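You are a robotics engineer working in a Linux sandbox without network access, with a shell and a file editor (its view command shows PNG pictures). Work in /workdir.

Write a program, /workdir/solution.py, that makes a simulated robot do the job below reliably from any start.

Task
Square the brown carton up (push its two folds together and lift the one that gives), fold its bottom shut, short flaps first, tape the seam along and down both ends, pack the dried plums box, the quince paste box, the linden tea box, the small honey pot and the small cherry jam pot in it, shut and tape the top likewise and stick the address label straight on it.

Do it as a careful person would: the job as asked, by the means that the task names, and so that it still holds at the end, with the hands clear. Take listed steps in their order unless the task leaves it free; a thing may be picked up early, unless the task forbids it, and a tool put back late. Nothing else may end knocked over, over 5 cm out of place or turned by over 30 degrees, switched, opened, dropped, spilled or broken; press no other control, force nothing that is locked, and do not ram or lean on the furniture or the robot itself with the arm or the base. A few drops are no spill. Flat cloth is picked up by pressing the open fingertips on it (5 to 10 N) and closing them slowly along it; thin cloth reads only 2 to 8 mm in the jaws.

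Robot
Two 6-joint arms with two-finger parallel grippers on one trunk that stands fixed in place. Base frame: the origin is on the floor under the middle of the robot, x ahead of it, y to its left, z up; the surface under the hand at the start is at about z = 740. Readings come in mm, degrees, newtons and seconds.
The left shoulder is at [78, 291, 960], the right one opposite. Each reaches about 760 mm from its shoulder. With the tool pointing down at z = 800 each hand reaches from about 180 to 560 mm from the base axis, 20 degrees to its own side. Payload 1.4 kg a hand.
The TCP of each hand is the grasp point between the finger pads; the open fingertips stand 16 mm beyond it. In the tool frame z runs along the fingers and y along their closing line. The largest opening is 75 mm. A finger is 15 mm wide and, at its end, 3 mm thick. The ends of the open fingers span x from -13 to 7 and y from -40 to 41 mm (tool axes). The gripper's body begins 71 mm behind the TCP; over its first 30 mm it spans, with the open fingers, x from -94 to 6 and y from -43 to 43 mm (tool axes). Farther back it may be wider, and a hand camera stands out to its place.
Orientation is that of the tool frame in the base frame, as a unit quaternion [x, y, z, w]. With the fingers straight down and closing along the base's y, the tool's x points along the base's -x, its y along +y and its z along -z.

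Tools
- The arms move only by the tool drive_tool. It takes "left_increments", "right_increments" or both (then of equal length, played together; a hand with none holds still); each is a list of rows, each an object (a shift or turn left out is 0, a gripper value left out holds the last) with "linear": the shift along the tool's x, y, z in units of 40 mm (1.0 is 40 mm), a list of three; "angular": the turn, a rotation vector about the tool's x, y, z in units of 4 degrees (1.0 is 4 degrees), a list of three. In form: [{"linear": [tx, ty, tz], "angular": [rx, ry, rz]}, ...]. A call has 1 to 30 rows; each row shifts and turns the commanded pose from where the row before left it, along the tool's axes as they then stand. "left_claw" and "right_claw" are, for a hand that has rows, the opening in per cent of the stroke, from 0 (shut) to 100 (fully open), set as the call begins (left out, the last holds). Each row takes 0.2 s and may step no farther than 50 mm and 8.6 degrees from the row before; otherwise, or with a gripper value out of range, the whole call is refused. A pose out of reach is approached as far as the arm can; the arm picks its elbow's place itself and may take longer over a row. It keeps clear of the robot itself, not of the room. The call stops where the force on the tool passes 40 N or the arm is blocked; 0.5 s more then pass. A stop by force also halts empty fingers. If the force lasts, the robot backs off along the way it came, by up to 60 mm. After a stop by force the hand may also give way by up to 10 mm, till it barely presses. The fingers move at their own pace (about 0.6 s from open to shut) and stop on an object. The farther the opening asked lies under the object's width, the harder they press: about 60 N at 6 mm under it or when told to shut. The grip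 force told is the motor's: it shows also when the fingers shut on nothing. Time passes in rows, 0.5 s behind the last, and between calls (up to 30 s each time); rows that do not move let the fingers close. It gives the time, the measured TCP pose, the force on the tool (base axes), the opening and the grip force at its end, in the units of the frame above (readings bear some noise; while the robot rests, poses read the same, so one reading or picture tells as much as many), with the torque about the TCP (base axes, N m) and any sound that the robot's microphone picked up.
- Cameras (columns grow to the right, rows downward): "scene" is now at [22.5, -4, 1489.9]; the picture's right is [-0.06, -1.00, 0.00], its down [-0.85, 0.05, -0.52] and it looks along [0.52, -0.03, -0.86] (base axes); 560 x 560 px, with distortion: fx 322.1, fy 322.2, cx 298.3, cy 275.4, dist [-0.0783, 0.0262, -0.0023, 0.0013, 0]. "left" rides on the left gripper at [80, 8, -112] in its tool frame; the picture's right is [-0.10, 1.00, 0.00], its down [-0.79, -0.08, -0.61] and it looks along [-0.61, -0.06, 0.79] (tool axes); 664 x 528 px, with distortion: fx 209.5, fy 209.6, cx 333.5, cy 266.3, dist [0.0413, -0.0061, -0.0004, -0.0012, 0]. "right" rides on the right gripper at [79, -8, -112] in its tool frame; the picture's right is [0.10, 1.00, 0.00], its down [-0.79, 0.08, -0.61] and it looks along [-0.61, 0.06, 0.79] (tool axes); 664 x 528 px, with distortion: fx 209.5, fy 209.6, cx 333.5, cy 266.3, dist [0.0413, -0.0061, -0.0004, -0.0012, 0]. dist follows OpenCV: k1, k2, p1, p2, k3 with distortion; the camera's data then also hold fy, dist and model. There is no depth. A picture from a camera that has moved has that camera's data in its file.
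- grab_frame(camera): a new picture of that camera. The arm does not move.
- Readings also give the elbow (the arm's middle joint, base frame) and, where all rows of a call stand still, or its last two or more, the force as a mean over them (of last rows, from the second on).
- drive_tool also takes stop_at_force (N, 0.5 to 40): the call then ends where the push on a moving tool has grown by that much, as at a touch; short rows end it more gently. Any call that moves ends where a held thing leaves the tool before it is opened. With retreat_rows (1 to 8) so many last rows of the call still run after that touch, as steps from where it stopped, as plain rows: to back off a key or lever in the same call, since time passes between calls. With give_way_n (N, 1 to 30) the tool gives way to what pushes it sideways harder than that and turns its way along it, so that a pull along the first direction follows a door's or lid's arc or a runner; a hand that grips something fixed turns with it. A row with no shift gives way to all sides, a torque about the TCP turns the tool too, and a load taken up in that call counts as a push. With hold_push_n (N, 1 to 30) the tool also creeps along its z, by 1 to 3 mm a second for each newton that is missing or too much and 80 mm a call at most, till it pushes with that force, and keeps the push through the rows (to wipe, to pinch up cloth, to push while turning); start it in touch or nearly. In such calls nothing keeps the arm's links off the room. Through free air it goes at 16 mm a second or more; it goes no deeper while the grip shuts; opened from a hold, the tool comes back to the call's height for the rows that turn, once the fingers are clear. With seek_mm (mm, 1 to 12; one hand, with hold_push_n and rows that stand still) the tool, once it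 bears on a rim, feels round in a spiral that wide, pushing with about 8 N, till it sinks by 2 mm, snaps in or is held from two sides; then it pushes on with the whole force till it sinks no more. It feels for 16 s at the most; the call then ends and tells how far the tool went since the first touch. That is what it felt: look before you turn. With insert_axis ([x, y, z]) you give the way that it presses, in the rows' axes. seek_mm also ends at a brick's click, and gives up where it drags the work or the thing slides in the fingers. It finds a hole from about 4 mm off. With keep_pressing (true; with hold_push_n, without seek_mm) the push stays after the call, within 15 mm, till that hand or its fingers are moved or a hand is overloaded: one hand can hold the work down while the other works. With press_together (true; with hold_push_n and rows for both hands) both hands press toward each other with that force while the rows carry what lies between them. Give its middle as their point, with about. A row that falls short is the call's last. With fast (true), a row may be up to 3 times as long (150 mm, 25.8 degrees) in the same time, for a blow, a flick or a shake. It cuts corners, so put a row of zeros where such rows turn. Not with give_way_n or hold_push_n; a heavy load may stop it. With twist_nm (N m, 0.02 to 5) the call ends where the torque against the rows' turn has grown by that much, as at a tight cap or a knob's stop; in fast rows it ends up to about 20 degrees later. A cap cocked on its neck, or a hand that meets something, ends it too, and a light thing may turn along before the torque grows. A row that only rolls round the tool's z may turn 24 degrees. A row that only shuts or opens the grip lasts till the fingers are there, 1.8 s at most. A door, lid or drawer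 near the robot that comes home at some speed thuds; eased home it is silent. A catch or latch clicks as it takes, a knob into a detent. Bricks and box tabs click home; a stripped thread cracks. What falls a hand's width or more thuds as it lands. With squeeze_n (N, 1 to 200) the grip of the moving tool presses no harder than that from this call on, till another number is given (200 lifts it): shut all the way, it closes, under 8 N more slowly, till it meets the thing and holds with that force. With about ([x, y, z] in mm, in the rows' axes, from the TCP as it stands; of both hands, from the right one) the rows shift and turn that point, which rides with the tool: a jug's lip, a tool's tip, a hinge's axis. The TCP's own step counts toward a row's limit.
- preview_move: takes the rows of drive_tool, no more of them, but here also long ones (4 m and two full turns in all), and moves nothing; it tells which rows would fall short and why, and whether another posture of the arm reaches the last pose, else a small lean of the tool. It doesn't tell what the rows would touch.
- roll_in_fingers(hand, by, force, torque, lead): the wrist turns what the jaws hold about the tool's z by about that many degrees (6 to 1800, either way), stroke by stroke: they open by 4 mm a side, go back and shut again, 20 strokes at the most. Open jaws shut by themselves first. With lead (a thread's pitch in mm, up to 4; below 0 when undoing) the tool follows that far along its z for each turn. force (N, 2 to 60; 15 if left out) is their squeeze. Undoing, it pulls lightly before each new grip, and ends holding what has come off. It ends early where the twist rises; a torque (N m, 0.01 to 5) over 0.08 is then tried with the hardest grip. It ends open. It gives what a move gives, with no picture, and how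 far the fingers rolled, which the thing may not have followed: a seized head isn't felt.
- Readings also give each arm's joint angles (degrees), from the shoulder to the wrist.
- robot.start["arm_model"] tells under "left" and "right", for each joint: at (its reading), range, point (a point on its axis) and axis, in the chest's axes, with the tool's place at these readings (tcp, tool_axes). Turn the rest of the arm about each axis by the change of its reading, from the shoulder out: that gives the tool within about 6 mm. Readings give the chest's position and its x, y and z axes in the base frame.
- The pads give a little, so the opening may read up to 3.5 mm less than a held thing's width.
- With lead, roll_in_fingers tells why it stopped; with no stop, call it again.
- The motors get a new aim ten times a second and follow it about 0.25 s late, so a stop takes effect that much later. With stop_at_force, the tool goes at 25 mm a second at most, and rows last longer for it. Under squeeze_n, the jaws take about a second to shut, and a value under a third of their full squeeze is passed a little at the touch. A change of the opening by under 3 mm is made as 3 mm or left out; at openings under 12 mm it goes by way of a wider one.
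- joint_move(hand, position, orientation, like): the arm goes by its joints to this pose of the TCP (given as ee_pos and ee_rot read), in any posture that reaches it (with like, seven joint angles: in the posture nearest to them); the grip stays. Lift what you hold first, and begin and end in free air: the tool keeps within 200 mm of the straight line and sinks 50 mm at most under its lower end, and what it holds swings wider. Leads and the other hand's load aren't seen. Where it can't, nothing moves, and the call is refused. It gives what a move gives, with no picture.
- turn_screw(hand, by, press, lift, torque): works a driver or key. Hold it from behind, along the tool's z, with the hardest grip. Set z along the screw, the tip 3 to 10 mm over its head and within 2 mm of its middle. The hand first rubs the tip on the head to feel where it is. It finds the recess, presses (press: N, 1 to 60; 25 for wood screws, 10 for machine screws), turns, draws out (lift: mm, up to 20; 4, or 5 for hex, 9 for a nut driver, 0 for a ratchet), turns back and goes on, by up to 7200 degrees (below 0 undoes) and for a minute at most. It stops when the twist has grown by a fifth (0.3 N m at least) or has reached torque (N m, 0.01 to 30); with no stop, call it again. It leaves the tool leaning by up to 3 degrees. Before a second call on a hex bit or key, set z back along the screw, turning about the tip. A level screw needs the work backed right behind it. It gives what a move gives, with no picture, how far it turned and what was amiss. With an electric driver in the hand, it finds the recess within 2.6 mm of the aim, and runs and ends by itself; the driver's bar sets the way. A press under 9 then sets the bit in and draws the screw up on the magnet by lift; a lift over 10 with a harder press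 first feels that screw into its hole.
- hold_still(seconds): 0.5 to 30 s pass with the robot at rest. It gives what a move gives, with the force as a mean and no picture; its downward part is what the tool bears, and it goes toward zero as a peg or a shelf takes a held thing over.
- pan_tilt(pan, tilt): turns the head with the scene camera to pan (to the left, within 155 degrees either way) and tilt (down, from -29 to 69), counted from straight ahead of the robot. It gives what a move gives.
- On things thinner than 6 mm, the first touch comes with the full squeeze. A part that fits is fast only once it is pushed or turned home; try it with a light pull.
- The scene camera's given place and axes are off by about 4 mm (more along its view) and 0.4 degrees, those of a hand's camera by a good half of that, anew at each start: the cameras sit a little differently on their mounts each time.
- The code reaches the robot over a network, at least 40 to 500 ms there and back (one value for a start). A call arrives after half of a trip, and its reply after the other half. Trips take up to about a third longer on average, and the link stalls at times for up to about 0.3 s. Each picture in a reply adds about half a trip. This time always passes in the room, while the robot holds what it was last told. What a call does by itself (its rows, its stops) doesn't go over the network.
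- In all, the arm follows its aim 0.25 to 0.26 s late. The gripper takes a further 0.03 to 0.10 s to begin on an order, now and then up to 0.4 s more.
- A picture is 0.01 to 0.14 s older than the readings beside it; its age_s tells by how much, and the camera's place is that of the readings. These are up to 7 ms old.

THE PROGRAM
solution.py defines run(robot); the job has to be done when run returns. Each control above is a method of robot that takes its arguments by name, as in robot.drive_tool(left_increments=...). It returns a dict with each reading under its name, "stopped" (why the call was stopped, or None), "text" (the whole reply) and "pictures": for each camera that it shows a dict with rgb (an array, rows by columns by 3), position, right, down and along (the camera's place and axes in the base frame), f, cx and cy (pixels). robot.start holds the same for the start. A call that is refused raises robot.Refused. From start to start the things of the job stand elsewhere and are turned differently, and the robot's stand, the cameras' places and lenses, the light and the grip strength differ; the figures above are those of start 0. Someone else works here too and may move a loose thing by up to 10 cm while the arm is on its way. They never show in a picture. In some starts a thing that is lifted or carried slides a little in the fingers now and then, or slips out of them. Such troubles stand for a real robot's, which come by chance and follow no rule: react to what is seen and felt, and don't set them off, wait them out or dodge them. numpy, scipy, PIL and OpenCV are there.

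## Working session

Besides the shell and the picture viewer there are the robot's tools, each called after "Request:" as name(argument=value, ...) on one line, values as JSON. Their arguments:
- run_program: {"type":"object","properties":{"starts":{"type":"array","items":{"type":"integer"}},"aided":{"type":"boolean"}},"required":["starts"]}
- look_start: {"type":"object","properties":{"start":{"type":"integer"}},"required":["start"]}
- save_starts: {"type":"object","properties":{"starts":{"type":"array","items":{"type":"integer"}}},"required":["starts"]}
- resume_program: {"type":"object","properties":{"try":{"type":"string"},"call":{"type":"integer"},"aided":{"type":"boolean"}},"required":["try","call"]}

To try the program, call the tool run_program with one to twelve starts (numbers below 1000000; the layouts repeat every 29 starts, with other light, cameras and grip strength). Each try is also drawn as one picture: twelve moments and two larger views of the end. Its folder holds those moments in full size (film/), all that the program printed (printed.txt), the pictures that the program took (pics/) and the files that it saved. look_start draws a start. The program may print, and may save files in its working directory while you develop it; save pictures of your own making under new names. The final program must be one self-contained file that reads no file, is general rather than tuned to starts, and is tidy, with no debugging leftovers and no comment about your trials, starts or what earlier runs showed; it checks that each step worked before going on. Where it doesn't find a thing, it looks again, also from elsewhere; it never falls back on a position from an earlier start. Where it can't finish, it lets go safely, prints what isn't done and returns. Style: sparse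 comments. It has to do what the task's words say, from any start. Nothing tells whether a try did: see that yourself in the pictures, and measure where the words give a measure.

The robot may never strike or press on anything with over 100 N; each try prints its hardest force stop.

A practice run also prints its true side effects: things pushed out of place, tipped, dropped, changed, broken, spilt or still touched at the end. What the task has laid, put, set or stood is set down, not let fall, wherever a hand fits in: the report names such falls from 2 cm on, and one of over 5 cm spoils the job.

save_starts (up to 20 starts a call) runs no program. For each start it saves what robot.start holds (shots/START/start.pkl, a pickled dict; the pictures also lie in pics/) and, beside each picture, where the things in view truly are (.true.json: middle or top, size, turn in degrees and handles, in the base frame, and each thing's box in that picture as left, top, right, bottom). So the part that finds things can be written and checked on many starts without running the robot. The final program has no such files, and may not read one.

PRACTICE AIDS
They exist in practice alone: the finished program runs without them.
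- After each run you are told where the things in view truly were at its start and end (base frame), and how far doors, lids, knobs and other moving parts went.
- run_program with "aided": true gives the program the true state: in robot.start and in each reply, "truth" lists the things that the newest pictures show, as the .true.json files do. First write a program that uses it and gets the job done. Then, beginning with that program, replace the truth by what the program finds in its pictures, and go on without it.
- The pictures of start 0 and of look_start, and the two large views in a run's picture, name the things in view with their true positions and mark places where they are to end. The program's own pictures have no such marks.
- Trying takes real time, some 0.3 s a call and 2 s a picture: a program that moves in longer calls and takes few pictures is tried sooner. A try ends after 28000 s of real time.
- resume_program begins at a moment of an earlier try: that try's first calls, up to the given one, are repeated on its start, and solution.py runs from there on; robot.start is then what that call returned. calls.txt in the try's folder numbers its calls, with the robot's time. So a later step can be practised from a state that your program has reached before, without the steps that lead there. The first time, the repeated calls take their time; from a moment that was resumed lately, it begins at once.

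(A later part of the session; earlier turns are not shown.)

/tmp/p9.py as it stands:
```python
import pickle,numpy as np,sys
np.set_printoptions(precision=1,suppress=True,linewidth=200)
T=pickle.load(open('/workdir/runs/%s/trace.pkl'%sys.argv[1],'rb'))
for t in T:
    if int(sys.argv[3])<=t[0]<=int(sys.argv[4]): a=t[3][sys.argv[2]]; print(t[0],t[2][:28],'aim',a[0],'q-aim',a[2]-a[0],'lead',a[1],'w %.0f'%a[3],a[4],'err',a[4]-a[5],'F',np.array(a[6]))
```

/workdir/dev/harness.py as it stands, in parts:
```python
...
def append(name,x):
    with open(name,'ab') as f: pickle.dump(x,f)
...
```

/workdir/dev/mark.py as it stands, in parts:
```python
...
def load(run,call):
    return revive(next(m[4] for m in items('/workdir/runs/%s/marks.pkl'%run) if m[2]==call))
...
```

```bash
cd /workdir; python3 /tmp/p9.py 109_start290 right 968 1012 | cut -c1-230; sed -n 253,281p runs/109_start290/log.txt | cut -c1-170; grep -n "tape (" runs/10[5-9]*/log.txt | grep False | cut -c1-120
```

```text
968 look:76<confirm:216<reach:71 aim [-51.3  55.9  65.2  56.9  74.1  99.5] q-aim [ 0.1  0.1 -0.6  0.2 -0.1 -0.1] lead [0. 0. 0. 0. 0. 0.] w 56 [ 431.8 -631.7  821.7] err [ 2.1 -1.   2.1] F [-0.2  1.2  1.3]
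970 reach:73<take_up:104<tape_up aim [-50.4  59.2  64.2  54.3  74.1 100.9] q-aim [ 0.1 -0.3 -0.2  0.1  0.1  0.2] lead [0. 0. 0. 0. 0. 0.] w 56 [ 441.3 -631.8  800.9] err [ 1.4 -1.   3.1] F [-6.1  5.7  0.6]
971 reach:74<take_up:104<tape_up aim [-49.4  62.8  64.9  49.8  74.2 101.9] q-aim [ 0.1 -0.2 -0.5  0.1  0.2  0.2] lead [0. 0. 0. 0. 0. 0.] w 56 [ 451.1 -628.1  769.5] err [ 2.8 -2.   3.2] F [-1.2 -0.2  2.6]
972 reach:75<take_up:104<tape_up aim [-49.4  62.8  64.9  49.8  74.2 101.9] q-aim [-0.1 -0.1 -0.4 -0.   0.   0. ] lead [0. 0. 0. 0. 0. 0.] w 56 [ 450.  -628.5  768.6] err [ 1.7 -2.4  2.3] F [ 0.8 -0.7  1.9]
973 reach:75<take_up:104<tape_up aim [-49.4  62.8  64.9  49.8  74.2 101.9] q-aim [-0.1  0.1  0.8 -0.2 -0.1 -0.1] lead [0. 0. 0. 0. 0. 0.] w 56 [ 445.6 -623.5  762. ] err [-2.7  2.5 -4.3] F [-3.2  4.7  2.3]
974 reach:75<take_up:104<tape_up aim [-49.4  62.8  64.9  49.8  74.2 101.9] q-aim [ 0.   0.1 -0.3  0.9 -0.1 -0.1] lead [0. 0. 0. 0. 0. 0.] w 56 [ 447.3 -624.3  766.1] err [-1.   1.8 -0.2] F [-2.9  3.4  0. ]
975 reach:75<take_up:104<tape_up aim [-49.4  62.8  64.9  49.8  74.2 101.9] q-aim [-0.1  0.   0.7 -0.  -0.2 -0.2] lead [0. 0. 0. 0. 0. 0.] w 56 [ 446.  -623.5  763.3] err [-2.3  2.5 -3. ] F [ 4.  -5.6 -0.5]
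976 take_up:106<tape_up:200<atte aim [-49.4  62.8  64.9  49.8  74.2 101.9] q-aim [-0.1 -0.1  0.8 -0.8 -0.1 -0.1] lead [0. 0. 0. 0. 0. 0.] w 22 [ 447.7 -625.3  763.6] err [-0.6  0.8 -2.6] F [ 5.7 -7.4  0.4]
977 take_up:106<tape_up:200<atte aim [-49.4  62.8  64.9  49.8  74.2 101.9] q-aim [-0.1 -0.1  0.8 -0.8 -0.1 -0.1] lead [0. 0. 0. 0. 0. 0.] w 22 [ 447.7 -625.3  763.6] err [-0.6  0.8 -2.6] F [ 5.6 -5.9  0.4]
978 take_up:110<tape_up:200<atte aim [-49.4  61.2  64.3  51.9  74.2 102. ] q-aim [-0.1  1.2 -0.3  0.2 -0.5 -0.1] lead [0. 0. 0. 0. 0. 0.] w 22 [ 447.3 -623.   772.6] err [-1.   3.  -8.6] F [ 1.2 -1.5 -7.6]
979 take_up:111<tape_up:200<atte aim [-49.3  58.5  62.4  56.5  74.2 102. ] q-aim [ 0.1  0.6  0.5 -0.1 -0.5 -0.1] lead [0. 0. 0. 0. 0. 0.] w 22 [ 447.5 -622.3  804.5] err [-0.8  3.8 -6.8] F [-0.1 -0.6 -7.5]
980 look:76<inspect_gun:102<tape aim [-49.3  58.5  62.4  56.5  74.2 102. ] q-aim [ 0.1  0.6  0.5 -0.1 -0.5 -0.1] lead [0. 0. 0. 0. 0. 0.] w 22 [ 447.6 -622.5  804.8] err [-0.7  3.6 -6.5] F [-0.7 -0.4 -7.7]
982 lay_tape:146<tape_up:202<att aim [-49.3  58.5  62.4  56.5  74.2 102. ] q-aim [ 0.1  0.5  0.4 -0.1 -0.5 -0.1] lead [0. 0. 0. 0. 0. 0.] w 22 [ 447.8 -622.9  805.3] err [-0.4  3.1 -6. ] F [ 0.   0.1 -6.7]
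984 lay_tape:147<tape_up:202<att aim [-49.3  58.5  62.4  56.5  74.2 102. ] q-aim [ 0.1  0.5  0.3 -0.1 -0.6 -0.1] lead [0. 0. 0. 0. 0. 0.] w 22 [ 448.2 -623.3  806.3] err [-0.1  2.7 -5. ] F [ 0.3 -0.6 -6.8]
985 lay_tape:147<tape_up:202<att aim [-49.3  58.5  62.4  56.5  74.2 102. ] q-aim [ 0.1  0.4  0.3 -0.1 -0.6 -0.1] lead [0. 0. 0. 0. 0. 0.] w 22 [ 448.4 -623.4  806.5] err [ 0.1  2.6 -4.8] F [ 0.3 -0.8 -6.9]
986 lay_tape:147<tape_up:202<att aim [-49.3  58.5  62.4  56.5  74.2 102. ] q-aim [ 0.1  0.4  0.3 -0.1 -0.6 -0.1] lead [0. 0. 0. 0. 0. 0.] w 22 [ 448.5 -623.5  806.8] err [ 0.2  2.5 -4.5] F [ 0.6 -0.2 -6.4]
987 lay_tape:147<tape_up:202<att aim [-49.3  58.5  62.4  56.5  74.2 102. ] q-aim [ 0.1  0.4  0.2 -0.1 -0.6 -0.1] lead [0. 0. 0. 0. 0. 0.] w 22 [ 448.4 -623.2  807.1] err [ 0.1  2.8 -4.2] F [ 0.1 -0.2 -6.9]
988 lay_tape:147<tape_up:202<att aim [-49.3  58.5  62.4  56.5  74.2 102. ] q-aim [ 0.1  0.4  0.2 -0.1 -0.6 -0.1] lead [0. 0. 0. 0. 0. 0.] w 22 [ 448.5 -623.4  807.4] err [ 0.2  2.6 -3.9] F [ 0.5  0.  -5.8]
989 lay_tape:147<tape_up:202<att aim [-49.3  58.5  62.4  56.5  74.2 102. ] q-aim [ 0.1  0.4  0.2 -0.1 -0.6 -0.1] lead [0. 0. 0. 0. 0. 0.] w 22 [ 448.6 -623.5  807.6] err [ 0.3  2.5 -3.7] F [ 0.6 -0.7 -6.4]
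990 lay_tape:147<tape_up:202<att aim [-49.3  58.5  62.4  56.5  74.2 102. ] q-aim [ 0.1  0.4  0.2 -0.1 -0.6 -0.1] lead [0. 0. 0. 0. 0. 0.] w 22 [ 448.9 -623.8  807.7] err [ 0.6  2.3 -3.6] F [-0.1 -0.5 -6.4]
991 lay_tape:149<tape_up:202<att aim [-49.3  58.5  62.4  56.5  74.2 102. ] q-aim [ 0.1  0.3  0.1 -0.1 -0.6 -0.1] lead [0. 0. 0. 0. 0. 0.] w 22 [ 449.3 -624.1  808.5] err [ 1.   1.9 -2.7] F [ 0.3 -1.6 -7.3]
993 lay_tape:154<tape_up:202<att aim [-12.   41.8  78.   -1.8  37.1 -16.5] q-aim [ 0.4  5.8 -1.3  0.7 -0.1 -0.8] lead [0. 0. 0. 0. 0. 0.] w 22 [ 646.5 -293.3  925.7] err [  2.3   3.8 -50.1] F [ 3.3 -0.6 -0.5]
994 lay_tape:154<tape_up:202<att aim [-12.   41.8  78.   -1.8  37.1 -16.5] q-aim [ 0.2  5.2  0.5 -1.7 -0.6 -0.2] lead [0. 0. 0. 0. 0. 0.] w 22 [ 645.  -293.9  926.9] err [  0.8   3.3 -48.9] F [ 8.6 -2.4 -3. ]
995 lay_tape:154<tape_up:202<att aim [-12.   41.8  78.   -1.8  37.1 -16.5] q-aim [ 0.2  4.7  0.3  0.   0.5 -0.3] lead [0. 0. 0. 0. 0. 0.] w 22 [ 643.6 -296.3  926.9] err [ -0.6   0.9 -48.8] F [ 2.3  0.4 -6.9]
996 lay_tape:154<tape_up:202<att aim [-12.   41.8  78.   -1.8  37.1 -16.5] q-aim [ 0.1  4.7  0.3  0.1  0.5 -0.2] lead [0. 0. 0. 0. 0. 0.] w 22 [ 642.9 -296.8  927. ] err [ -1.3   0.4 -48.8] F [ 3.5 -0.1 -7.5]
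997 lay_tape:154<tape_up:202<att aim [-12.   41.8  78.   -1.8  37.1 -16.5] q-aim [ 0.1  4.7 -0.3  0.2  0.4 -0.3] lead [0. 0. 0. 0. 0. 0.] w 22 [ 645.2 -297.6  930.8] err [  1.   -0.4 -45. ] F [-0.4  1.7 -7.6]
998 lay_tape:154<tape_up:202<att aim [-12.   41.8  78.   -1.8  37.1 -16.5] q-aim [ 0.1  3.6  0.2  0.   0.2 -0.2] lead [0. 0. 0. 0. 0. 0.] w 22 [ 643.8 -296.6  938.9] err [ -0.4   0.6 -36.9] F [ 8.7 -1.5 -5.2]
999 lay_tape:154<tape_up:202<att aim [-12.   41.8  78.   -1.8  37.1 -16.5] q-aim [ 0.1  3.6  0.1 -0.1  0.  -0.1] lead [0. 0. 0. 0. 0. 0.] w 22 [ 643.7 -296.3  940. ] err [ -0.5   0.9 -35.8] F [ 4.1 -0.4 -7. ]
1000 look:76<inspect_gun:102<lay_ aim [-12.   41.8  78.   -1.8  37.1 -16.5] q-aim [ 0.1  3.5  0.1 -0.1 -0.1 -0.1] lead [0. 0. 0. 0. 0. 0.] w 22 [ 643.8 -296.3  940.3] err [ -0.4   0.9 -35.5] F [ 3.5 -1.4 -7.2]
1002 lay_tape:156<tape_up:202<att aim [-11.3  40.   81.2  -3.5  37.7 -15.8] q-aim [ 0.   4.1 -0.3  0.2 -0.  -0.2] lead [0. 0. 0. 0. 0. 0.] w 22 [ 638.3 -289.9  937.4] err [  0.8  -0.  -38.4] F [10.6 -3.8 -4.1]
1003 lay_tape:157<tape_up:202<att aim [-11.3  40.   81.2  -3.5  37.7 -15.8] q-aim [ 0.   2.6  0.  -0.4 -0.   0.4] lead [0. 0. 0. 0. 0. 0.] w 22 [ 638.5 -289.4  950.7] err [  1.    0.5 -25.2] F [ 9.1 -2.5 -5.5]
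1004 lay_tape:157<tape_up:202<att aim [-11.3  40.   81.2  -3.5  37.7 -15.8] q-aim [0.  2.6 0.2 0.4 0.1 0. ] lead [0. 0. 0. 0. 0. 0.] w 22 [ 636.6 -289.3  947.9] err [ -0.9   0.6 -28. ] F [ 8.  -2.  -4.7]
1005 lay_tape:157<tape_up:202<att aim [-11.3  40.   81.2  -3.5  37.7 -15.8] q-aim [ 0.1  2.6  0.   0.4  0.2 -0.4] lead [0. 0. 0. 0. 0. 0.] w 22 [ 637.3 -289.4  948.4] err [ -0.2   0.5 -27.5] F [-0.6 -0.5 -7.5]
1006 lay_tape:157<tape_up:202<att aim [-11.3  40.   81.2  -3.5  37.7 -15.8] q-aim [ 0.1  2.5  0.  -0.7 -0.1  0.2] lead [0. 0. 0. 0. 0. 0.] w 22 [ 638.7 -288.1  952.5] err [  1.2   1.8 -23.4] F [ 0.6 -0.4 -7.2]
1007 roll:127<lay_tape:158<tape_u aim [-10.6  38.1  84.3  -5.2  38.3 -15.3] q-aim [-0.1  2.5  0.3 -1.1  0.5  0.1] lead [0. 0. 0. 0. 0. 0.] w 22 [ 632.7 -284.8  950.8] err [  2.   -2.2 -25.1] F [ 9.2 -3.4 -4.4]
1008 roll:127<lay_tape:158<tape_u aim [-10.3  37.4  85.5  -5.9  38.6 -15.1] q-aim [-0.3  3.3  0.4 -1.6  0.6 -0.1] lead [ 0.3  0.1  0.2  1.4 -1.1  1.2] w 22 [ 631.2 -284.5  945.1] err [  3.3  -4.8 -30.7] F [10.1 -4.4 -5. ]
1009 roll:127<lay_tape:158<tape_u aim [-10.3  37.4  85.5  -5.9  38.6 -15.1] q-aim [-0.2  3.3  0.7 -1.8  0.6  0.1] lead [ 1.2  0.4  0.9  5.5 -4.6  5. ] w 22 [ 630.2 -282.7  943.3] err [  2.2  -3.  -32.6] F [ 3.1 -4.4 -5.7]
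1010 roll:127<lay_tape:158<tape_u aim [-10.3  37.4  85.5  -5.9  38.6 -15.1] q-aim [-0.2  3.3  0.7 -1.6  0.6  0.1] lead [ 1.2  0.4  0.9  5.5 -4.6  5. ] w 22 [ 629.8 -282.1  943.4] err [  1.9  -2.5 -32.5] F [ 3.2 -3.8 -6.8]
1011 roll:127<stretch:142<lay_tap aim [-10.4  36.9  84.2  -4.   38.5 -15.1] q-aim [-0.   3.7 -1.   0.9  0.6 -0.4] lead [ 1.2  0.4  0.8  5.5 -4.6  5. ] w 22 [ 631.9 -281.9  953. ] err [  3.7  -1.9 -32.1] F [ 4.9 -4.9 -9.2]
1012 roll:127<stretch:142<lay_tap aim [-10.4  36.3  83.   -2.2  38.5 -15.1] q-aim [-0.   3.6 -0.  -0.1  0.5 -0.4] lead [ 1.2  0.3  0.8  5.5 -4.6  5. ] w 22 [ 630.9 -281.4  960. ] err [  2.6  -1.4 -34.4] F [ 5.2 -5.2 -8.7]
  958  1832 MARK 28 tape the top
  962  1842   box [ 506.6 -155.   133.1] [86, 86, 42, 48] expected [ 506.8 -155.3  133.1] [86, 86, 48, 48]
  962  1842    truth  [508.0, -155.0] 133 
  962  1842   ready room 12
  962  1842   see tape gun [ 422.1 -635.    29.6] err None
  969  1854   confirm tape gun moved [ 4.5 -3.1 -0.4] err [ 3.  -0.5  0.1]
  977  1866   grip right 21.8
  981  1871   gun in hand [ 1.3  0.1  1.1 -0.5 -1.3  0.4] roller [0.8 1.8 6. ]
  991  1890       l lay_tape:149<tape_up:202<attempt:255 [438. -85. 848.] err [-14.  12.  -9.   3.   3.  -0.] lag 126
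  993  1898       r lay_tape:154<tape_up:202<attempt:255 [ 646. -293.  926.] err [  2.   4. -50.   1.   5.   1.] lag 74
  994  1900       r lay_tape:154<tape_up:202<attempt:255 [ 645. -294.  927.] err [  1.   3. -49.   1.   4.   1.] lag 89
  995  1901       r lay_tape:154<tape_up:202<attempt:255 [ 644. -296.  927.] err [ -1.   1. -49.   1.   5.  -0.] lag 106
  996  1902       r lay_tape:154<tape_up:202<attempt:255 [ 643. -297.  927.] err [ -1.   0. -49.   1.   5.  -0.] lag 109
  997  1903       r lay_tape:154<tape_up:202<attempt:255 [ 645. -298.  931.] err [  1.  -0. -45.   0.   4.  -0.] lag 114
  998  1904       r lay_tape:154<tape_up:202<attempt:255 [ 644. -297.  939.] err [ -0.   1. -37.   1.   4.  -0.] lag 106
  999  1906       r lay_tape:154<tape_up:202<attempt:255 [ 644. -296.  940.] err [ -1.   1. -36.   1.   3.   0.] lag 118
 1001  1907   gun in hand [ 1.3 -0.2  1.2 -0.6 -1.2  0.6] roller [1.  2.2 6. ]
 1002  1909       r lay_tape:156<tape_up:202<attempt:255 [ 638. -290.  937.] err [  1.  -0. -38.   1.   4.   0.] lag 106
 1003  1910       r lay_tape:157<tape_up:202<attempt:255 [ 638. -289.  951.] err [  1.   0. -25.   1.   3.  -0.] lag 103
 1004  1911       r lay_tape:157<tape_up:202<attempt:255 [ 637. -289.  948.] err [ -1.   1. -28.   1.   3.  -0.] lag 99
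 1005  1912       r lay_tape:157<tape_up:202<attempt:255 [ 637. -289.  948.] err [ -0.   0. -28.   0.   3.   0.] lag 119
 1006  1914       r lay_tape:157<tape_up:202<attempt:255 [ 639. -288.  952.] err [  1.   2. -23.   1.   2.   0.] lag 117
 1010  1918      (-128,4,-18) (-127,5,-24) (-124,5,-25)R (-123,5,-25)
 1010  1918   felt [-0.5  0.   0. ]
   TEXT 1013 heard: snap, rip
 1014  1924      (-123,6,-15) (-122,6,-8)R (-122,6,2)RS (-121,6,9)
 1015  1925      (-124,6,9)
 1017  1928      (-124,5,22) (-123,-0,47)
 1017  1928 TROUBLE Trouble('the roller has left the carton') roll:130<round_edge:135<lay_tape:161<tape_up:202<attempt:255
runs/105_start31/log.txt:162:  693  1099   tape (np.float64(5.0), np.float64(-62.0)) True 14 False
runs/105_start31/log.txt:311: 1203  1948   tape (np.float64(5.0), np.float64(-56.0)) True 16 False
runs/105_start38/log.txt:128:  529   918   tape (np.float64(5.0), np.float64(-62.0)) True 15 False
runs/105_start38/log.txt:268: 1009  1800   tape (np.float64(5.0), np.float64(-56.0)) True 16 False
runs/105_start48/log.txt:131:  546   962   tape (np.float64(5.0), np.float64(-62.0)) True 15 False
runs/105_start48/log.txt:269: 1049  1874   tape (np.float64(5.0), np.float64(-56.0)) True 15 False
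runs/105_start50/log.txt:141:  604   999   tape (np.float64(5.0), np.float64(-62.0)) True 15 False
runs/105_start50/log.txt:281: 1111  1894   tape (np.float64(5.0), np.float64(-56.0)) True 15 False
runs/105_start52/log.txt:220:  882  1423   tape (np.float64(5.0), np.float64(-62.0)) True 15 False
runs/105_start52/log.txt:351: 1369  2296   tape (np.float64(5.0), np.float64(-56.0)) True 15 False
runs/105_start61/log.txt:143:  581   977   tape (np.float64(5.0), np.float64(-56.0)) True 14 False
runs/105_start61/log.txt:284: 1099  1882   tape (np.float64(5.0), np.float64(-62.0)) True 17 False
runs/105_start62/log.txt:139:  564   946   tape (np.float64(5.0), np.float64(-62.0)) True 14 False
runs/105_start62/log.txt:280: 1037  1782   tape (np.float64(5.0), np.float64(-56.0)) True 17 False
runs/105_start64/log.txt:164:  660  1175   tape (np.float64(5.0), np.float64(-62.0)) True 14 False
runs/105_start64/log.txt:309: 1176  2120   tape (np.float64(5.0), np.float64(-56.0)) True 16 False
runs/105_start66/log.txt:139:  522   991   tape (np.float64(5.0), np.float64(-62.0)) True 15 False
runs/105_start71/log.txt:156:  654  1184   tape (np.float64(5.0), np.float64(-62.0)) True 16 False
runs/105_start71/log.txt:298: 1172  2183   tape (np.float64(5.0), np.float64(-56.0)) True 16 False
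runs/105_start72/log.txt:138:  572   971   tape (np.float64(5.0), np.float64(-62.0)) True 14 False
runs/105_start72/log.txt:275: 1084  1890   tape (np.float64(5.0), np.float64(-56.0)) True 15 False
runs/109_start290/log.txt:145:  584  1082   tape (np.float64(5.0), np.float64(-62.0)) True 16 False
runs/109_start312/log.txt:128:  529   918   tape (np.float64(5.0), np.float64(-62.0)) True 15 False
runs/109_start318/log.txt:135:  545   888   tape (np.float64(5.0), np.float64(-62.0)) True 15 False
runs/109_start318/log.txt:270: 1021  1733   tape (np.float64(5.0), np.float64(-56.0)) True 16 False
runs/109_start329/log.txt:141:  561   902   tape (np.float64(5.0), np.float64(-62.0)) True 16 False
runs/109_start329/log.txt:293: 1066  1779   tape (np.float64(5.0), np.float64(-56.0)) True 15 False
runs/109_start330/log.txt:132:  536   924   tape (np.float64(5.0), np.float64(-62.0)) True 15 False
runs/109_start330/log.txt:285: 1097  1948   tape (np.float64(5.0), np.float64(-56.0)) True 16 False
runs/109_start331/log.txt:135:  569   900   tape (np.float64(5.0), np.float64(-62.0)) True 16 False
runs/109_start331/log.txt:294: 1099  1786   tape (np.float64(15.0), np.float64(-56.0)) True 14 False
runs/109_start339/log.txt:119:  512   844   tape (np.float64(5.0), np.float64(-62.0)) True 15 False
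runs/109_start339/log.txt:252: 1007  1702   tape (np.float64(5.0), np.float64(-56.0)) True 15 False
runs/109_start343/log.txt:175:  697  1143   tape (np.float64(5.0), np.float64(-62.0)) False 13 True
runs/109_start343/log.txt:272: 1028  1662   tape (np.float64(5.0), np.float64(-68.0)) True 12 False
runs/109_start343/log.txt:410: 1523  2551   tape (np.float64(5.0), np.float64(-56.0)) True 15 False
runs/109_start350/log.txt:140:  618  1054   tape (np.float64(5.0), np.float64(-62.0)) True 16 False
runs/109_start350/log.txt:277: 1105  1911   tape (np.float64(5.0), np.float64(-56.0)) True 15 False
runs/109_start361/log.txt:148:  614  1073   tape (np.float64(5.0), np.float64(-56.0)) False 12 False
runs/109_start361/log.txt:179:  738  1274   tape (np.float64(5.0), np.float64(-56.0)) False 12 False
runs/109_start361/log.txt:213:  858  1473   tape (np.float64(5.0), np.float64(-56.0)) False 13 False
runs/109_start361/log.txt:247:  974  1667   tape (np.float64(5.0), np.float64(-56.0)) False 12 False
runs/109_start361/log.txt:377: 1454  2464   tape (np.float64(5.0), np.float64(-56.0)) False 13 False
runs/109_start361/log.txt:424: 1670  2853   tape (np.float64(15.0), np.float64(-56.0)) False 13 False
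runs/109_start361/log.txt:466: 1810  3090   tape (np.float64(15.0), np.float64(-56.0)) False 8 True
```

```bash
cd /workdir; cat > /tmp/s1.py <<'E'
import pickle,numpy as np,glob
for f in sorted(glob.glob('/workdir/runs/10[589]*/trace.pkl')):
    T=pickle.load(open(f,'rb')); out=[]
    for t in T:
        if t[2].startswith('both') and 'square_up' in t[2]:
            l,r=t[3]['left'],t[3]['right']
            out.append('%d:%s:%.0f'%(t[0],t[2].split('square_up:')[1][:3],np.linalg.norm(l[4]-r[4])-np.linalg.norm(l[5]-r[5])))
    print(f.split('/')[-2],*out)
E
python3 /tmp/s1.py
```

```text
105_start31 412:112:-16 413:115:84 414:115:12 415:117:-4 416:120:3
105_start38 248:112:-14 249:115:85 250:115:11 251:117:-2 252:120:5
105_start45 356:112:-19 357:115:81 358:115:1 359:117:-5 360:120:3
105_start48 264:112:-17 265:115:83 266:115:-11 267:117:-12 268:120:2
105_start50 310:112:-17 311:115:82 312:115:5 313:117:-5 314:120:3
105_start52 320:112:-19 321:115:81 322:115:-9 379:112:-20 380:115:77 381:115:-13 382:117:-6 383:120:4
105_start61 288:112:-16 289:115:83 290:115:7 291:117:-2 292:120:3
105_start62 285:112:-14 286:115:87 287:115:10 288:117:-9 289:120:6
105_start64 327:112:-19 328:115:92 329:115:86 330:117:98 331:120:175 380:112:-20 381:115:78 382:115:-7 383:117:-8 384:120:-1
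105_start66 249:112:-15 250:115:85 251:115:12 252:117:-5 253:120:4
105_start71 321:112:-18 322:115:83 323:115:5 324:117:-12 325:120:2
105_start72 292:112:-19 293:115:80 294:115:6 295:117:-3 296:120:4
109_start290 261:112:-20 262:115:92 263:115:87 264:117:98 265:120:171 330:112:-20 331:115:79 332:115:1 333:117:-7 334:120:1
109_start312 274:112:-14 275:115:95 276:115:90 277:117:102 278:120:9
109_start318 268:112:-16 269:115:94 270:115:88 271:117:100 272:120:7
109_start320 270:112:-18 271:115:90 272:115:2 273:117:-9 274:120:1
109_start329 282:112:-20 283:115:93 284:115:9 285:117:-3 286:120:5
109_start330 273:112:-17 274:115:84 275:115:9 276:117:-5 277:120:5
109_start331 301:112:-17 302:115:81 303:115:-16 304:117:-10 305:120:1
109_start339 210:112:-18 211:115:80 212:115:2 213:117:-6 214:120:2
109_start343 279:112:-14 280:115:82 281:115:-16 282:117:-7 283:120:3
109_start345 292:112:-19 293:115:92 294:115:26 295:117:-0 296:120:9
109_start350 336:112:-15 337:115:84 338:115:12 339:117:-4 340:120:4
109_start361 325:112:-16 326:115:82 327:115:-10 328:117:-8 329:120:2
```

```bash
cd /workdir; python3 /tmp/p9.py 109_start290 right 495 528 | cut -c1-220 | awk 'NR%2==0'; echo; python3 /tmp/p9.py 109_start290 right 1017 1110 | cut -c1-220 | awk 'NR%2==0'; sed -n '990,996p' runs/109_start290/calls.txt | cut -c1-250; grep TEXT runs/109_start290/log.txt | sed -n '1,60p' | grep -v "heard: rip" | cut -c1-200 | tail
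```

```text
496 take_up:106<tape_up:200<atte aim [-49.   64.1  62.1  51.2  74.1 101.7] q-aim [ 0.   0.2  0.1 -0.3 -0.  -0.1] lead [0. 0. 0. 0. 0. 0.] w 22 [ 454.2 -626.   764.7] err [ 0.5  0.7 -1.9] F [-2.9  2.1  3. ]
498 take_up:111<tape_up:200<atte aim [-48.9  59.9  59.6  57.9  74.1 101.8] q-aim [ 0.   1.1  0.4 -0.5 -0.3 -0.1] lead [0. 0. 0. 0. 0. 0.] w 22 [ 453.7 -623.5  801.6] err [ -0.    3.2 -10.1] F [-0.5  0.2 -6.7]
501 lay_tape:146<tape_up:202<att aim [-48.9  59.9  59.6  57.9  74.1 101.8] q-aim [ 0.   1.   0.3 -0.5 -0.3 -0.1] lead [0. 0. 0. 0. 0. 0.] w 22 [ 453.7 -623.9  802.3] err [ 0.   2.8 -9.4] F [ 0.6  0.1 -7.3]
504 lay_tape:147<tape_up:202<att aim [-48.9  59.9  59.6  57.9  74.1 101.8] q-aim [ 0.   0.9  0.2 -0.5 -0.3 -0.1] lead [0. 0. 0. 0. 0. 0.] w 22 [ 454.2 -624.7  803.8] err [ 0.5  2.  -7.9] F [ 1.2 -1.4 -7. ]
506 lay_tape:147<tape_up:202<att aim [-48.9  59.9  59.6  57.9  74.1 101.8] q-aim [ 0.   0.9  0.1 -0.5 -0.3 -0.1] lead [0. 0. 0. 0. 0. 0.] w 22 [ 454.4 -624.7  804.2] err [ 0.7  2.  -7.5] F [ 0.6 -1.8 -7.1]
508 lay_tape:147<tape_up:202<att aim [-48.9  59.9  59.6  57.9  74.1 101.8] q-aim [ 0.   0.8  0.1 -0.5 -0.3 -0.1] lead [0. 0. 0. 0. 0. 0.] w 22 [ 454.6 -624.9  804.7] err [ 0.9  1.8 -7. ] F [ 0.5 -1.2 -6.3]
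510 lay_tape:147<tape_up:202<att aim [-48.9  59.9  59.6  57.9  74.1 101.8] q-aim [ 0.   0.8  0.1 -0.4 -0.3 -0.1] lead [0. 0. 0. 0. 0. 0.] w 22 [ 454.9 -625.   805.3] err [ 1.2  1.7 -6.3] F [ 0.7 -0.9 -6.1]
513 lay_tape:154<tape_up:202<att aim [-11.1  33.8  73.4  11.1  38.  -16. ] q-aim [-14.8   8.3 -11.4  16.5  19.3  57. ] lead [0. 0. 0. 0. 0. 0.] w 22 [ 616.1 -447.6 1009.3] err [  -7.5 -161.2  -41.2] F [ 8.6 -3.8 -1.5]
515 lay_tape:154<tape_up:202<att aim [-11.1  33.8  73.4  11.1  38.  -16. ] q-aim [-0.1 -0.   0.4 -0.3 -0.1 -0.1] lead [0. 0. 0. 0. 0. 0.] w 22 [ 623.4 -286.7 1047.8] err [-0.2 -0.3 -2.7] F [ 8.7 -1.9 -3.7]
517 lay_tape:154<tape_up:202<att aim [-11.1  33.8  73.4  11.1  38.  -16. ] q-aim [-0.1 -0.2  0.3 -0.6 -0.1  0.5] lead [0. 0. 0. 0. 0. 0.] w 22 [ 623.3 -286.3 1051.7] err [-0.3  0.1  1.2] F [ 2.2 -0.7 -6.1]
520 lay_tape:156<tape_up:202<att aim [-10.4  31.2  78.1   7.8  39.  -14.9] q-aim [ 0.2  0.  -0.7  0.8  0.2 -0.1] lead [0. 0. 0. 0. 0. 0.] w 22 [ 617.1 -277.7 1052.3] err [0.7 1.6 1.8] F [10.2 -3.9 -1.7]
522 roll:127<lay_tape:158<tape_u aim [ -9.7  29.2  81.1   6.3  39.6 -14.4] q-aim [ 0.1  0.   0.6 -1.  -0.1  0.5] lead [0. 0. 0. 0. 0. 0.] w 22 [ 610.1 -271.2 1048.8] err [ 0.5  0.7 -1.6] F [ 9.5 -2.5 -1.7]
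524 roll:127<lay_tape:158<tape_u aim [ -9.4  28.5  82.3   5.7  39.9 -14.2] q-aim [ 0.3 -0.4  0.4 -0.5  0.4  0.8] lead [ 1.2  0.2  0.7  5.4 -4.6  5. ] w 22 [ 606.7 -266.5 1052. ] err [-0.2  2.5  1.6] F [11.5 -4.7 -3. ]
526 roll:127<stretch:142<lay_tap aim [ -9.4  28.4  80.4   7.8  39.9 -14.2] q-aim [ 0.2 -0.2  0.3  0.4  0.4  0.1] lead [ 1.2  0.2  0.7  5.4 -4.6  5. ] w 22 [ 606.  -267.7 1058. ] err [-1.1  1.5 -1.7] F [ 1.  -1.3 -7.6]
528 roll:127<stretch:142<lay_tap aim [ -9.4  28.2  76.3  11.9  39.9 -14.2] q-aim [ 0.1 -0.1 -0.3  1.3  0.4  0. ] lead [ 1.2  0.1  0.7  5.4 -4.6  5. ] w 22 [ 605.9 -269.  1075.9] err [-1.2  0.3 -2.2] F [ 0.8 -1.4 -7.6]

1021 let_go:241<attempt:260 aim [ -9.7  32.8  78.    6.   39.1 -14.7] q-aim [ 0.2  3.5  0.2 -1.4  2.  -1. ] lead [0. 0. 0. 0. 0. 0.] w 22 [ 632.3 -278.1 1007.2] err [  9.9  -4.3 -33.3] F [ 2.8 -1.6 -1.1]
1023 release:83<empty:233<let_go: aim [ -9.7  32.8  78.    6.   39.1 -14.7] q-aim [ 0.2  3.5  0.3 -1.4  2.2 -1. ] lead [0. 0. 0. 0. 0. 0.] w 22 [ 632.5 -278.1 1006.5] err [ 10.1  -4.3 -34. ] F [ 3.7 -3.1 -1.8]
1026 put_down:124<empty:231<let_g aim [ -9.8  32.6  75.6   8.6  39.1 -14.7] q-aim [ 0.3  3.9  0.  -1.   2.5 -1. ] lead [0. 0. 0. 0. 0. 0.] w 22 [ 633.8 -278.6 1014.8] err [ 11.5  -4.6 -37.9] F [-6.7  0.2 -6.9]
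1029 put_down:124<empty:231<let_g aim [-49.1  59.4  61.7  56.8  75.3 102.8] q-aim [-0.1  1.9  1.   0.   2.7  0.6] lead [0. 0. 0. 0. 0. 0.] w 22 [ 435.  -624.1  779.2] err [-12.8   2.7 -25.3] F [-3.9  3.5 -4.3]
1031 put_down:124<empty:231<let_g aim [-49.1  59.4  61.7  56.8  75.3 102.8] q-aim [ 0.   1.8  0.6 -0.3  0.9  0.3] lead [0. 0. 0. 0. 0. 0.] w 22 [ 441.4 -622.6  784.6] err [ -6.4   4.1 -19.9] F [ 5.1 -7.4 -5.8]
1033 put_down:124<empty:231<let_g aim [-49.1  59.4  61.7  56.8  75.3 102.8] q-aim [ 0.   1.5 -0.1  0.4  0.1 -0.6] lead [0. 0. 0. 0. 0. 0.] w 22 [ 444.5 -622.   791.6] err [ -3.2   4.7 -12.9] F [-0.8 -0.3 -7.7]
1035 put_down:126<empty:231<let_g aim [-49.1  63.5  63.8  50.6  75.3 102.8] q-aim [-0.2 -0.3  0.3 -0.  -0.8 -0.1] lead [0. 0. 0. 0. 0. 0.] w 22 [ 448.2 -626.2  764.7] err [0.4 0.5 2.1] F [ 0.4 -0.4  0. ]
1037 put_down:128<empty:231<let_g aim [-49.1  63.5  63.8  50.6  75.3 102.8] q-aim [-0.2 -0.2  0.3 -0.1 -1.3 -0.1] lead [0. 0. 0. 0. 0. 0.] w 22 [ 449.1 -625.7  765.4] err [1.3 1.  2.9] F [-0.5  0.9 -0.4]
1039 release:81<put_down:132<empt aim [-49.1  63.3  63.8  50.9  75.3 102.8] q-aim [-0.2  0.   1.1 -0.2 -0.6 -0.2] lead [0. 0. 0. 0. 0. 0.] w 46 [ 444.3 -623.5  760.8] err [-3.4  3.3 -3.7] F [ 3.  -3.1  7.1]
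1042 park:117<let_go:248<attempt: aim [-60. -10.  85.  78.  90.   0.] q-aim [ 6.9  2.1 -0.2  0.8  7.6  4.8] lead [0. 0. 0. 0. 0. 0.] w 46 [ 192.9 -523.  1102.3] err [13.6  5.4 -8.4] F [ 1.6 -1.7  3.6]
1045 reach:67<pinch:232<carry:254 aim [-60. -10.  85.  78.  90.   0.] q-aim [ 6.9  2.1 -0.1  0.9  7.6  4.7] lead [0. 0. 0. 0. 0. 0.] w 46 [ 192.5 -522.8 1102. ] err [13.1  5.6 -8.7] F [ 1.  -1.4  2.3]
1048 reach:68<pinch:232<carry:254 aim [-60. -10.  85.  78.  90.   0.] q-aim [6.9 2.1 0.  1.  7.6 4.7] lead [0. 0. 0. 0. 0. 0.] w 46 [ 192.3 -522.9 1101.6] err [13.   5.6 -9.1] F [ 1.  -0.7  2. ]
1050 reach:68<pinch:232<carry:254 aim [-60. -10.  85.  78.  90.   0.] q-aim [6.9 2.1 0.  1.  7.6 4.7] lead [0. 0. 0. 0. 0. 0.] w 46 [ 192.3 -522.9 1101.4] err [13.   5.5 -9.3] F [ 1.  -0.4  1.2]
1052 reach:68<pinch:232<carry:254 aim [-60. -10.  85.  78.  90.   0.] q-aim [6.9 2.1 0.  1.  7.6 4.7] lead [0. 0. 0. 0. 0. 0.] w 46 [ 192.2 -522.8 1101.3] err [12.9  5.6 -9.4] F [ 2.1 -1.2  1.9]
1054 reach:68<pinch:232<carry:254 aim [-60. -10.  85.  78.  90.   0.] q-aim [6.9 2.1 0.1 1.  7.6 4.6] lead [0. 0. 0. 0. 0. 0.] w 46 [ 192.  -522.8 1101.2] err [12.7  5.6 -9.5] F [ 2.  -0.6  0.6]
1056 reach:75<pinch:232<carry:254 aim [-60. -10.  85.  78.  90.   0.] q-aim [6.9 2.1 0.1 1.  7.6 4.6] lead [0. 0. 0. 0. 0. 0.] w 46 [ 191.6 -522.5 1101. ] err [12.3  5.9 -9.6] F [ 1.2 -1.3  1.6]
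1058 reach:75<pinch:232<carry:254 aim [-60. -10.  85.  78.  90.   0.] q-aim [6.8 2.  0.1 1.  7.6 4.6] lead [0. 0. 0. 0. 0. 0.] w 46 [ 191.6 -522.4 1101. ] err [12.2  6.  -9.7] F [ 0.4 -0.1  1.1]
1060 pinch:233<carry:254<ready:27 aim [-60. -10.  85.  78.  90.   0.] q-aim [6.8 2.  0.1 1.  7.6 4.6] lead [0. 0. 0. 0. 0. 0.] w 46 [ 191.5 -522.4 1100.9] err [12.1  6.  -9.8] F [ 1.4 -0.6  1.1]
1062 carry:255<ready:278<tape_up: aim [-60. -10.  85.  78.  90.   0.] q-aim [6.8 2.  0.2 1.  7.7 4.6] lead [0. 0. 0. 0. 0. 0.] w 46 [ 191.4 -522.3 1100.6] err [ 12.    6.1 -10. ] F [ 0.8 -1.   1.9]
1064 carry:257<ready:278<tape_up: aim [-60. -10.  85.  78.  90.   0.] q-aim [6.8 2.  0.2 1.  7.7 4.6] lead [0. 0. 0. 0. 0. 0.] w 46 [ 191.3 -522.3 1100.6] err [ 11.9   6.1 -10. ] F [ 0.  -0.5  0.8]
1066 release:83<carry:258<ready:2 aim [-60. -10.  85.  78.  90.   0.] q-aim [6.8 2.  0.2 1.  7.7 4.6] lead [0. 0. 0. 0. 0. 0.] w 46 [ 191.2 -522.2 1100.5] err [ 11.8   6.2 -10.1] F [ 1.4 -0.7  0.2]
1069 park:117<locate:248<see_box: aim [-60. -10.  85.  78.  90.   0.] q-aim [6.8 2.  0.3 1.  7.7 4.6] lead [0. 0. 0. 0. 0. 0.] w 46 [ 191.1 -522.1 1100.2] err [ 11.7   6.3 -10.4] F [ 0.7 -0.4  1.2]
1072 reach:67<take_up:104<tape_up aim [-60. -10.  85.  78.  90.   0.] q-aim [6.8 2.  0.3 1.2 7.7 4.6] lead [0. 0. 0. 0. 0. 0.] w 56 [ 190.8 -521.9 1100. ] err [ 11.5   6.5 -10.7] F [ 0.6 -0.3  0.5]
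1075 reach:68<take_up:104<tape_up aim [-51.4  53.1  70.5  53.6  74.2 102.4] q-aim [ 0.4  1.2  0.3 -0.2  2.   0.3] lead [0. 0. 0. 0. 0. 0.] w 56 [ 421.5 -624.6  805.2] err [ -3.9   2.4 -14.5] F [-3.6  3.6  0.6]
1077 reach:68<take_up:104<tape_up aim [-51.4  53.1  70.5  53.6  74.2 102.4] q-aim [0.1 1.2 0.3 0.  1.1 0. ] lead [0. 0. 0. 0. 0. 0.] w 56 [ 421.7 -623.8  807.3] err [ -3.7   3.1 -12.4] F [-1.4  3.  -1.1]
1079 reach:68<take_up:104<tape_up aim [-51.4  53.1  70.5  53.6  74.2 102.4] q-aim [ 0.2  1.1 -0.1  0.1  0.5  0. ] lead [0. 0. 0. 0. 0. 0.] w 56 [ 424.7 -623.8  810.1] err [-0.7  3.2 -9.6] F [ 0.8 -0.6 -2.5]
1081 look:76<confirm:216<reach:71 aim [-51.4  53.1  70.5  53.6  74.2 102.4] q-aim [ 0.2  1.  -0.1 -0.6 -0.   0. ] lead [0. 0. 0. 0. 0. 0.] w 56 [ 427.2 -626.   812. ] err [ 1.8  1.  -7.7] F [ 4.1 -3.4 -2.4]
1084 reach:74<take_up:104<tape_up aim [-49.4  68.   53.9  57.8  73.8  93.8] q-aim [-0.5  0.   0.5 -0.6 -0.5  0.2] lead [0. 0. 0. 0. 0. 0.] w 56 [ 450.1 -630.   765.5] err [-1.9 -2.3 -1.9] F [ 1.  -1.3  2.2]
1086 reach:75<take_up:104<tape_up aim [-49.4  68.   53.9  57.8  73.8  93.8] q-aim [ 0.3  0.   0.3 -0.1  0.1  0.4] lead [0. 0. 0. 0. 0. 0.] w 56 [ 453.2 -624.6  765.4] err [ 1.2  3.1 -2.1] F [-1.9  1.5 -1.1]
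1088 reach:75<take_up:104<tape_up aim [-49.4  68.   53.9  57.8  73.8  93.8] q-aim [ 0.   0.   0.3 -0.1 -0.  -0.1] lead [0. 0. 0. 0. 0. 0.] w 56 [ 451.7 -626.8  765.9] err [-0.3  0.9 -1.6] F [-1.   2.1 -1.3]
1090 take_up:106<tape_up:200<atte aim [-49.4  68.   53.9  57.8  73.8  93.8] q-aim [ 0.   0.  -0.2  0.   0.1 -0.4] lead [0. 0. 0. 0. 0. 0.] w 22 [ 452.8 -627.8  767.5] err [ 0.8 -0.1  0. ] F [-2.7  3.1 -0.2]
1092 take_up:111<tape_up:200<atte aim [-49.3  64.3  50.9  64.6  73.8  93.9] q-aim [ 0.3  0.9 -0.3 -0.5 -0.2 -0.3] lead [0. 0. 0. 0. 0. 0.] w 22 [ 454.8 -625.   806.1] err [ 2.8  2.7 -6.4] F [-0.5 -1.1 -6.6]
1095 lay_tape:146<tape_up:202<att aim [-49.3  64.3  50.9  64.6  73.8  93.9] q-aim [ 0.3  0.9 -0.3 -0.5 -0.2 -0.3] lead [0. 0. 0. 0. 0. 0.] w 22 [ 455.4 -625.3  806.6] err [ 3.4  2.3 -5.9] F [ 0.8 -1.6 -6.9]
1098 lay_tape:147<tape_up:202<att aim [-49.3  64.3  50.9  64.6  73.8  93.9] q-aim [ 0.4  0.7 -0.4 -0.4 -0.2 -0.3] lead [0. 0. 0. 0. 0. 0.] w 22 [ 456.1 -625.5  808.3] err [ 4.1  2.2 -4.1] F [ 0.4 -1.5 -6.8]
1100 lay_tape:147<tape_up:202<att aim [-49.3  64.3  50.9  64.6  73.8  93.9] q-aim [ 0.4  0.7 -0.5 -0.4 -0.2 -0.3] lead [0. 0. 0. 0. 0. 0.] w 22 [ 456.6 -625.8  808.7] err [ 4.6  1.9 -3.7] F [ 0.5 -1.2 -7. ]
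1102 lay_tape:147<tape_up:202<att aim [-49.3  64.3  50.9  64.6  73.8  93.9] q-aim [ 0.4  0.7 -0.5 -0.4 -0.3 -0.3] lead [0. 0. 0. 0. 0. 0.] w 22 [ 456.8 -625.9  809.2] err [ 4.8  1.8 -3.2] F [ 1.  -1.6 -5.7]
1104 lay_tape:147<tape_up:202<att aim [-49.3  64.3  50.9  64.6  73.8  93.9] q-aim [ 0.4  0.6 -0.5 -0.4 -0.3 -0.3] lead [0. 0. 0. 0. 0. 0.] w 22 [ 456.7 -625.8  809.7] err [ 4.8  1.9 -2.7] F [ 1.3 -2.5 -6.3]
1109 let_go:241<attempt:260 aim [-49.3  64.3  50.9  64.6  73.8  93.9] q-aim [-0.1  0.5  1.2 -0.4  1.7 -0.3] lead [0. 0. 0. 0. 0. 0.] w 22 [ 445.1 -626.5  799.7] err [ -6.9   1.2 -12.8] F [-0.7  2.  -2.9]
990 1886.4 s drive_tool
991 1890.5 s drive_tool
992 1891.6 s preview_move
993 1898.3 s drive_tool
994 1899.5 s drive_tool
995 1900.7 s drive_tool
996 1901.9 s drive_tool
   TEXT 267 stopped in row 11 (left hand): the force on the tool passed its limit at 40 N (the readings are from after the stop); the commanded pose is now the me
   TEXT 586 heard: snap
   TEXT 648 stopped in row 3 (right hand): the held thing left the tool; the commanded pose is now the measured one
   TEXT 1013 heard: snap, rip
   TEXT 1028 heard: snap
```

```bash
cd /workdir; ls runs/109_start290 | head -20; cat dev/spy.py; grep -h TEXT runs/10[5-9]*/log.txt | sed 's/TEXT [0-9]* //; s/[0-9.]\+/N/g' | cut -c1-260 | sort | uniq -c | sort -rn | head -20
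```

```text
calls.txt
cases.pkl
film
film.png
log.txt
marks.pkl
pics
printed.txt
solution.py
trace.pkl
world.pkl
"""dev harness: logging, truth, shots, checkpoints and resume"""
import sys,pickle,glob,traceback,time,os; sys.path[:0]=['/workdir/src','/workdir/dev']
import numpy as np,cv2
np.set_printoptions(precision=1,suppress=True,linewidth=190)
LOG=None
def log(*a):
    global LOG
    LOG=LOG or open('log.txt','w'); print(*a,file=LOG,flush=True)
class Spy:
    def __init__(s,robot): s.real=robot; s.start=robot.start; s.Refused=robot.Refused; s.n=0; s.truth={}; s.last=robot.start; s.time=robot.start['time']; s.see(robot.start)
    def see(s,r): s.truth.update({t['name']:t for t in r.get('truth') or []})
    def __getattr__(s,name):
        def call(**k):
            r=getattr(s.real,name)(**k); s.n+=1; s.last=r; s.time=r.get('time',s.time)
            if name not in('preview_move','grab_frame'):
                extra=[l for l in r['text'].split('\n') if l and not l.startswith(('left_','right_','time','chest','head','left joints','right joints','stops so far'))]
                extra=[l for l in extra if 'rip' not in l or 'snap' in l]
                if extra: log('   TEXT',s.n,*[e[:150] for e in extra])
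            return r
        return call
def pack_picture(p): return dict(p,rgb=cv2.imencode('.png',np.asarray(p['rgb']))[1])
def unpack_picture(p): return dict(p,rgb=cv2.imdecode(p['rgb'],1))
     52    heard: snap
     19    stopped in row N (left hand): the arm was blocked; the commanded pose is now the measured one
     17    stopped in row N (right hand): the held thing left the tool; the commanded pose is now the measured one
     15    stopped in row N (left hand): the arm was blocked (hand on something outside); the commanded pose is now the measured one
      8    stopped in row N (left hand): the held thing left the tool; the commanded pose is now the measured one
      8    right hand out of reach, approached as far as the arm can: row N (row N: the arm would meet the other arm; short by N mm and N degrees)
      4    left hand out of reach, approached as far as the arm can: row N (row N: the arm would meet the other arm; short by N mm and N degrees)
      4    heard: snap, rip
      1    the right wrist leant on something, up to N N
      1    the right forearm leant on something, up to N N
      1    stopped in row N (right hand): the force on the tool passed its limit at N N (the readings are from after the stop); the commanded pose is now the me
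      1    stopped in row N (right hand): the force on the tool passed its limit at N N (the readings are from after the stop); the commanded pose is now the m
      1    stopped in row N (left hand): the force on the tool passed its limit at N N (the readings are from after the stop); the commanded pose is now the mea
      1    stopped in row N (left hand): the force on the tool passed its limit at N N (the readings are from after the stop); the commanded pose is now the me
      1    right hand out of reach, approached as far as the arm can: row N (row N: the arm can't take that pose from this posture; short by N mm and N degre
      1    left hand out of reach, approached as far as the arm can: row N (row N: the arm would meet the robot's body; short by N mm and N degrees)
      1    left hand out of reach, approached as far as the arm can: row N (row N: the arm can't take that pose from this posture; short by N mm and N degree
```

```bash
cd /workdir; cat > /tmp/s2.py <<'E'
import pickle,numpy as np,glob
# parked arms: how far from the aim (shows a lost commanded pose)
for f in sorted(glob.glob('/workdir/runs/10[0-9]*/trace.pkl')):
    T=pickle.load(open(f,'rb')); out=[]; last={}
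    for a,b in zip(T,T[1:]):
        for h in('left','right'):
            x,y=a[3][h],b[3][h]
            if np.allclose(x[0],[-60,-10,85,78,90,0],atol=.1) and np.allclose(x[0],y[0]) and np.abs(x[2]-y[2]).max()<.3:
                e=np.abs(y[2]-y[0]).max()
                if e>2.2 and not last.get(h): out.append('%s%d:%s'%(h[0],b[0],np.round(y[2]-y[0],1)))
                last[h]=e>2.2
    print(f.split('/')[-2],*out)
E
python3 /tmp/s2.py | cut -c1-250
```

```text
102_start11
103_start21
104_start35
105_start31
105_start38
105_start45
105_start48
105_start50
105_start52
105_start61
105_start62
105_start64
105_start66
105_start71
105_start72
106_start66
109_start290 l1026:[-15.3   2.8  16.  -10.7 -20.6  -6.7] r1043:[ 6.9  2.1 -0.1  0.9  7.6  4.7]
109_start312 l145:[ 0.1  0.3 -2.2  1.  -0.4  0.1]
109_start318
109_start320 l554:[-0.5 -1.   2.9 -1.  -0.3 -0.5]
109_start329 l944:[ 0.4  6.1 -0.4 -1.1  0.8  0.3]
109_start330
109_start331
109_start339
109_start343
109_start345
109_start350
109_start361
```

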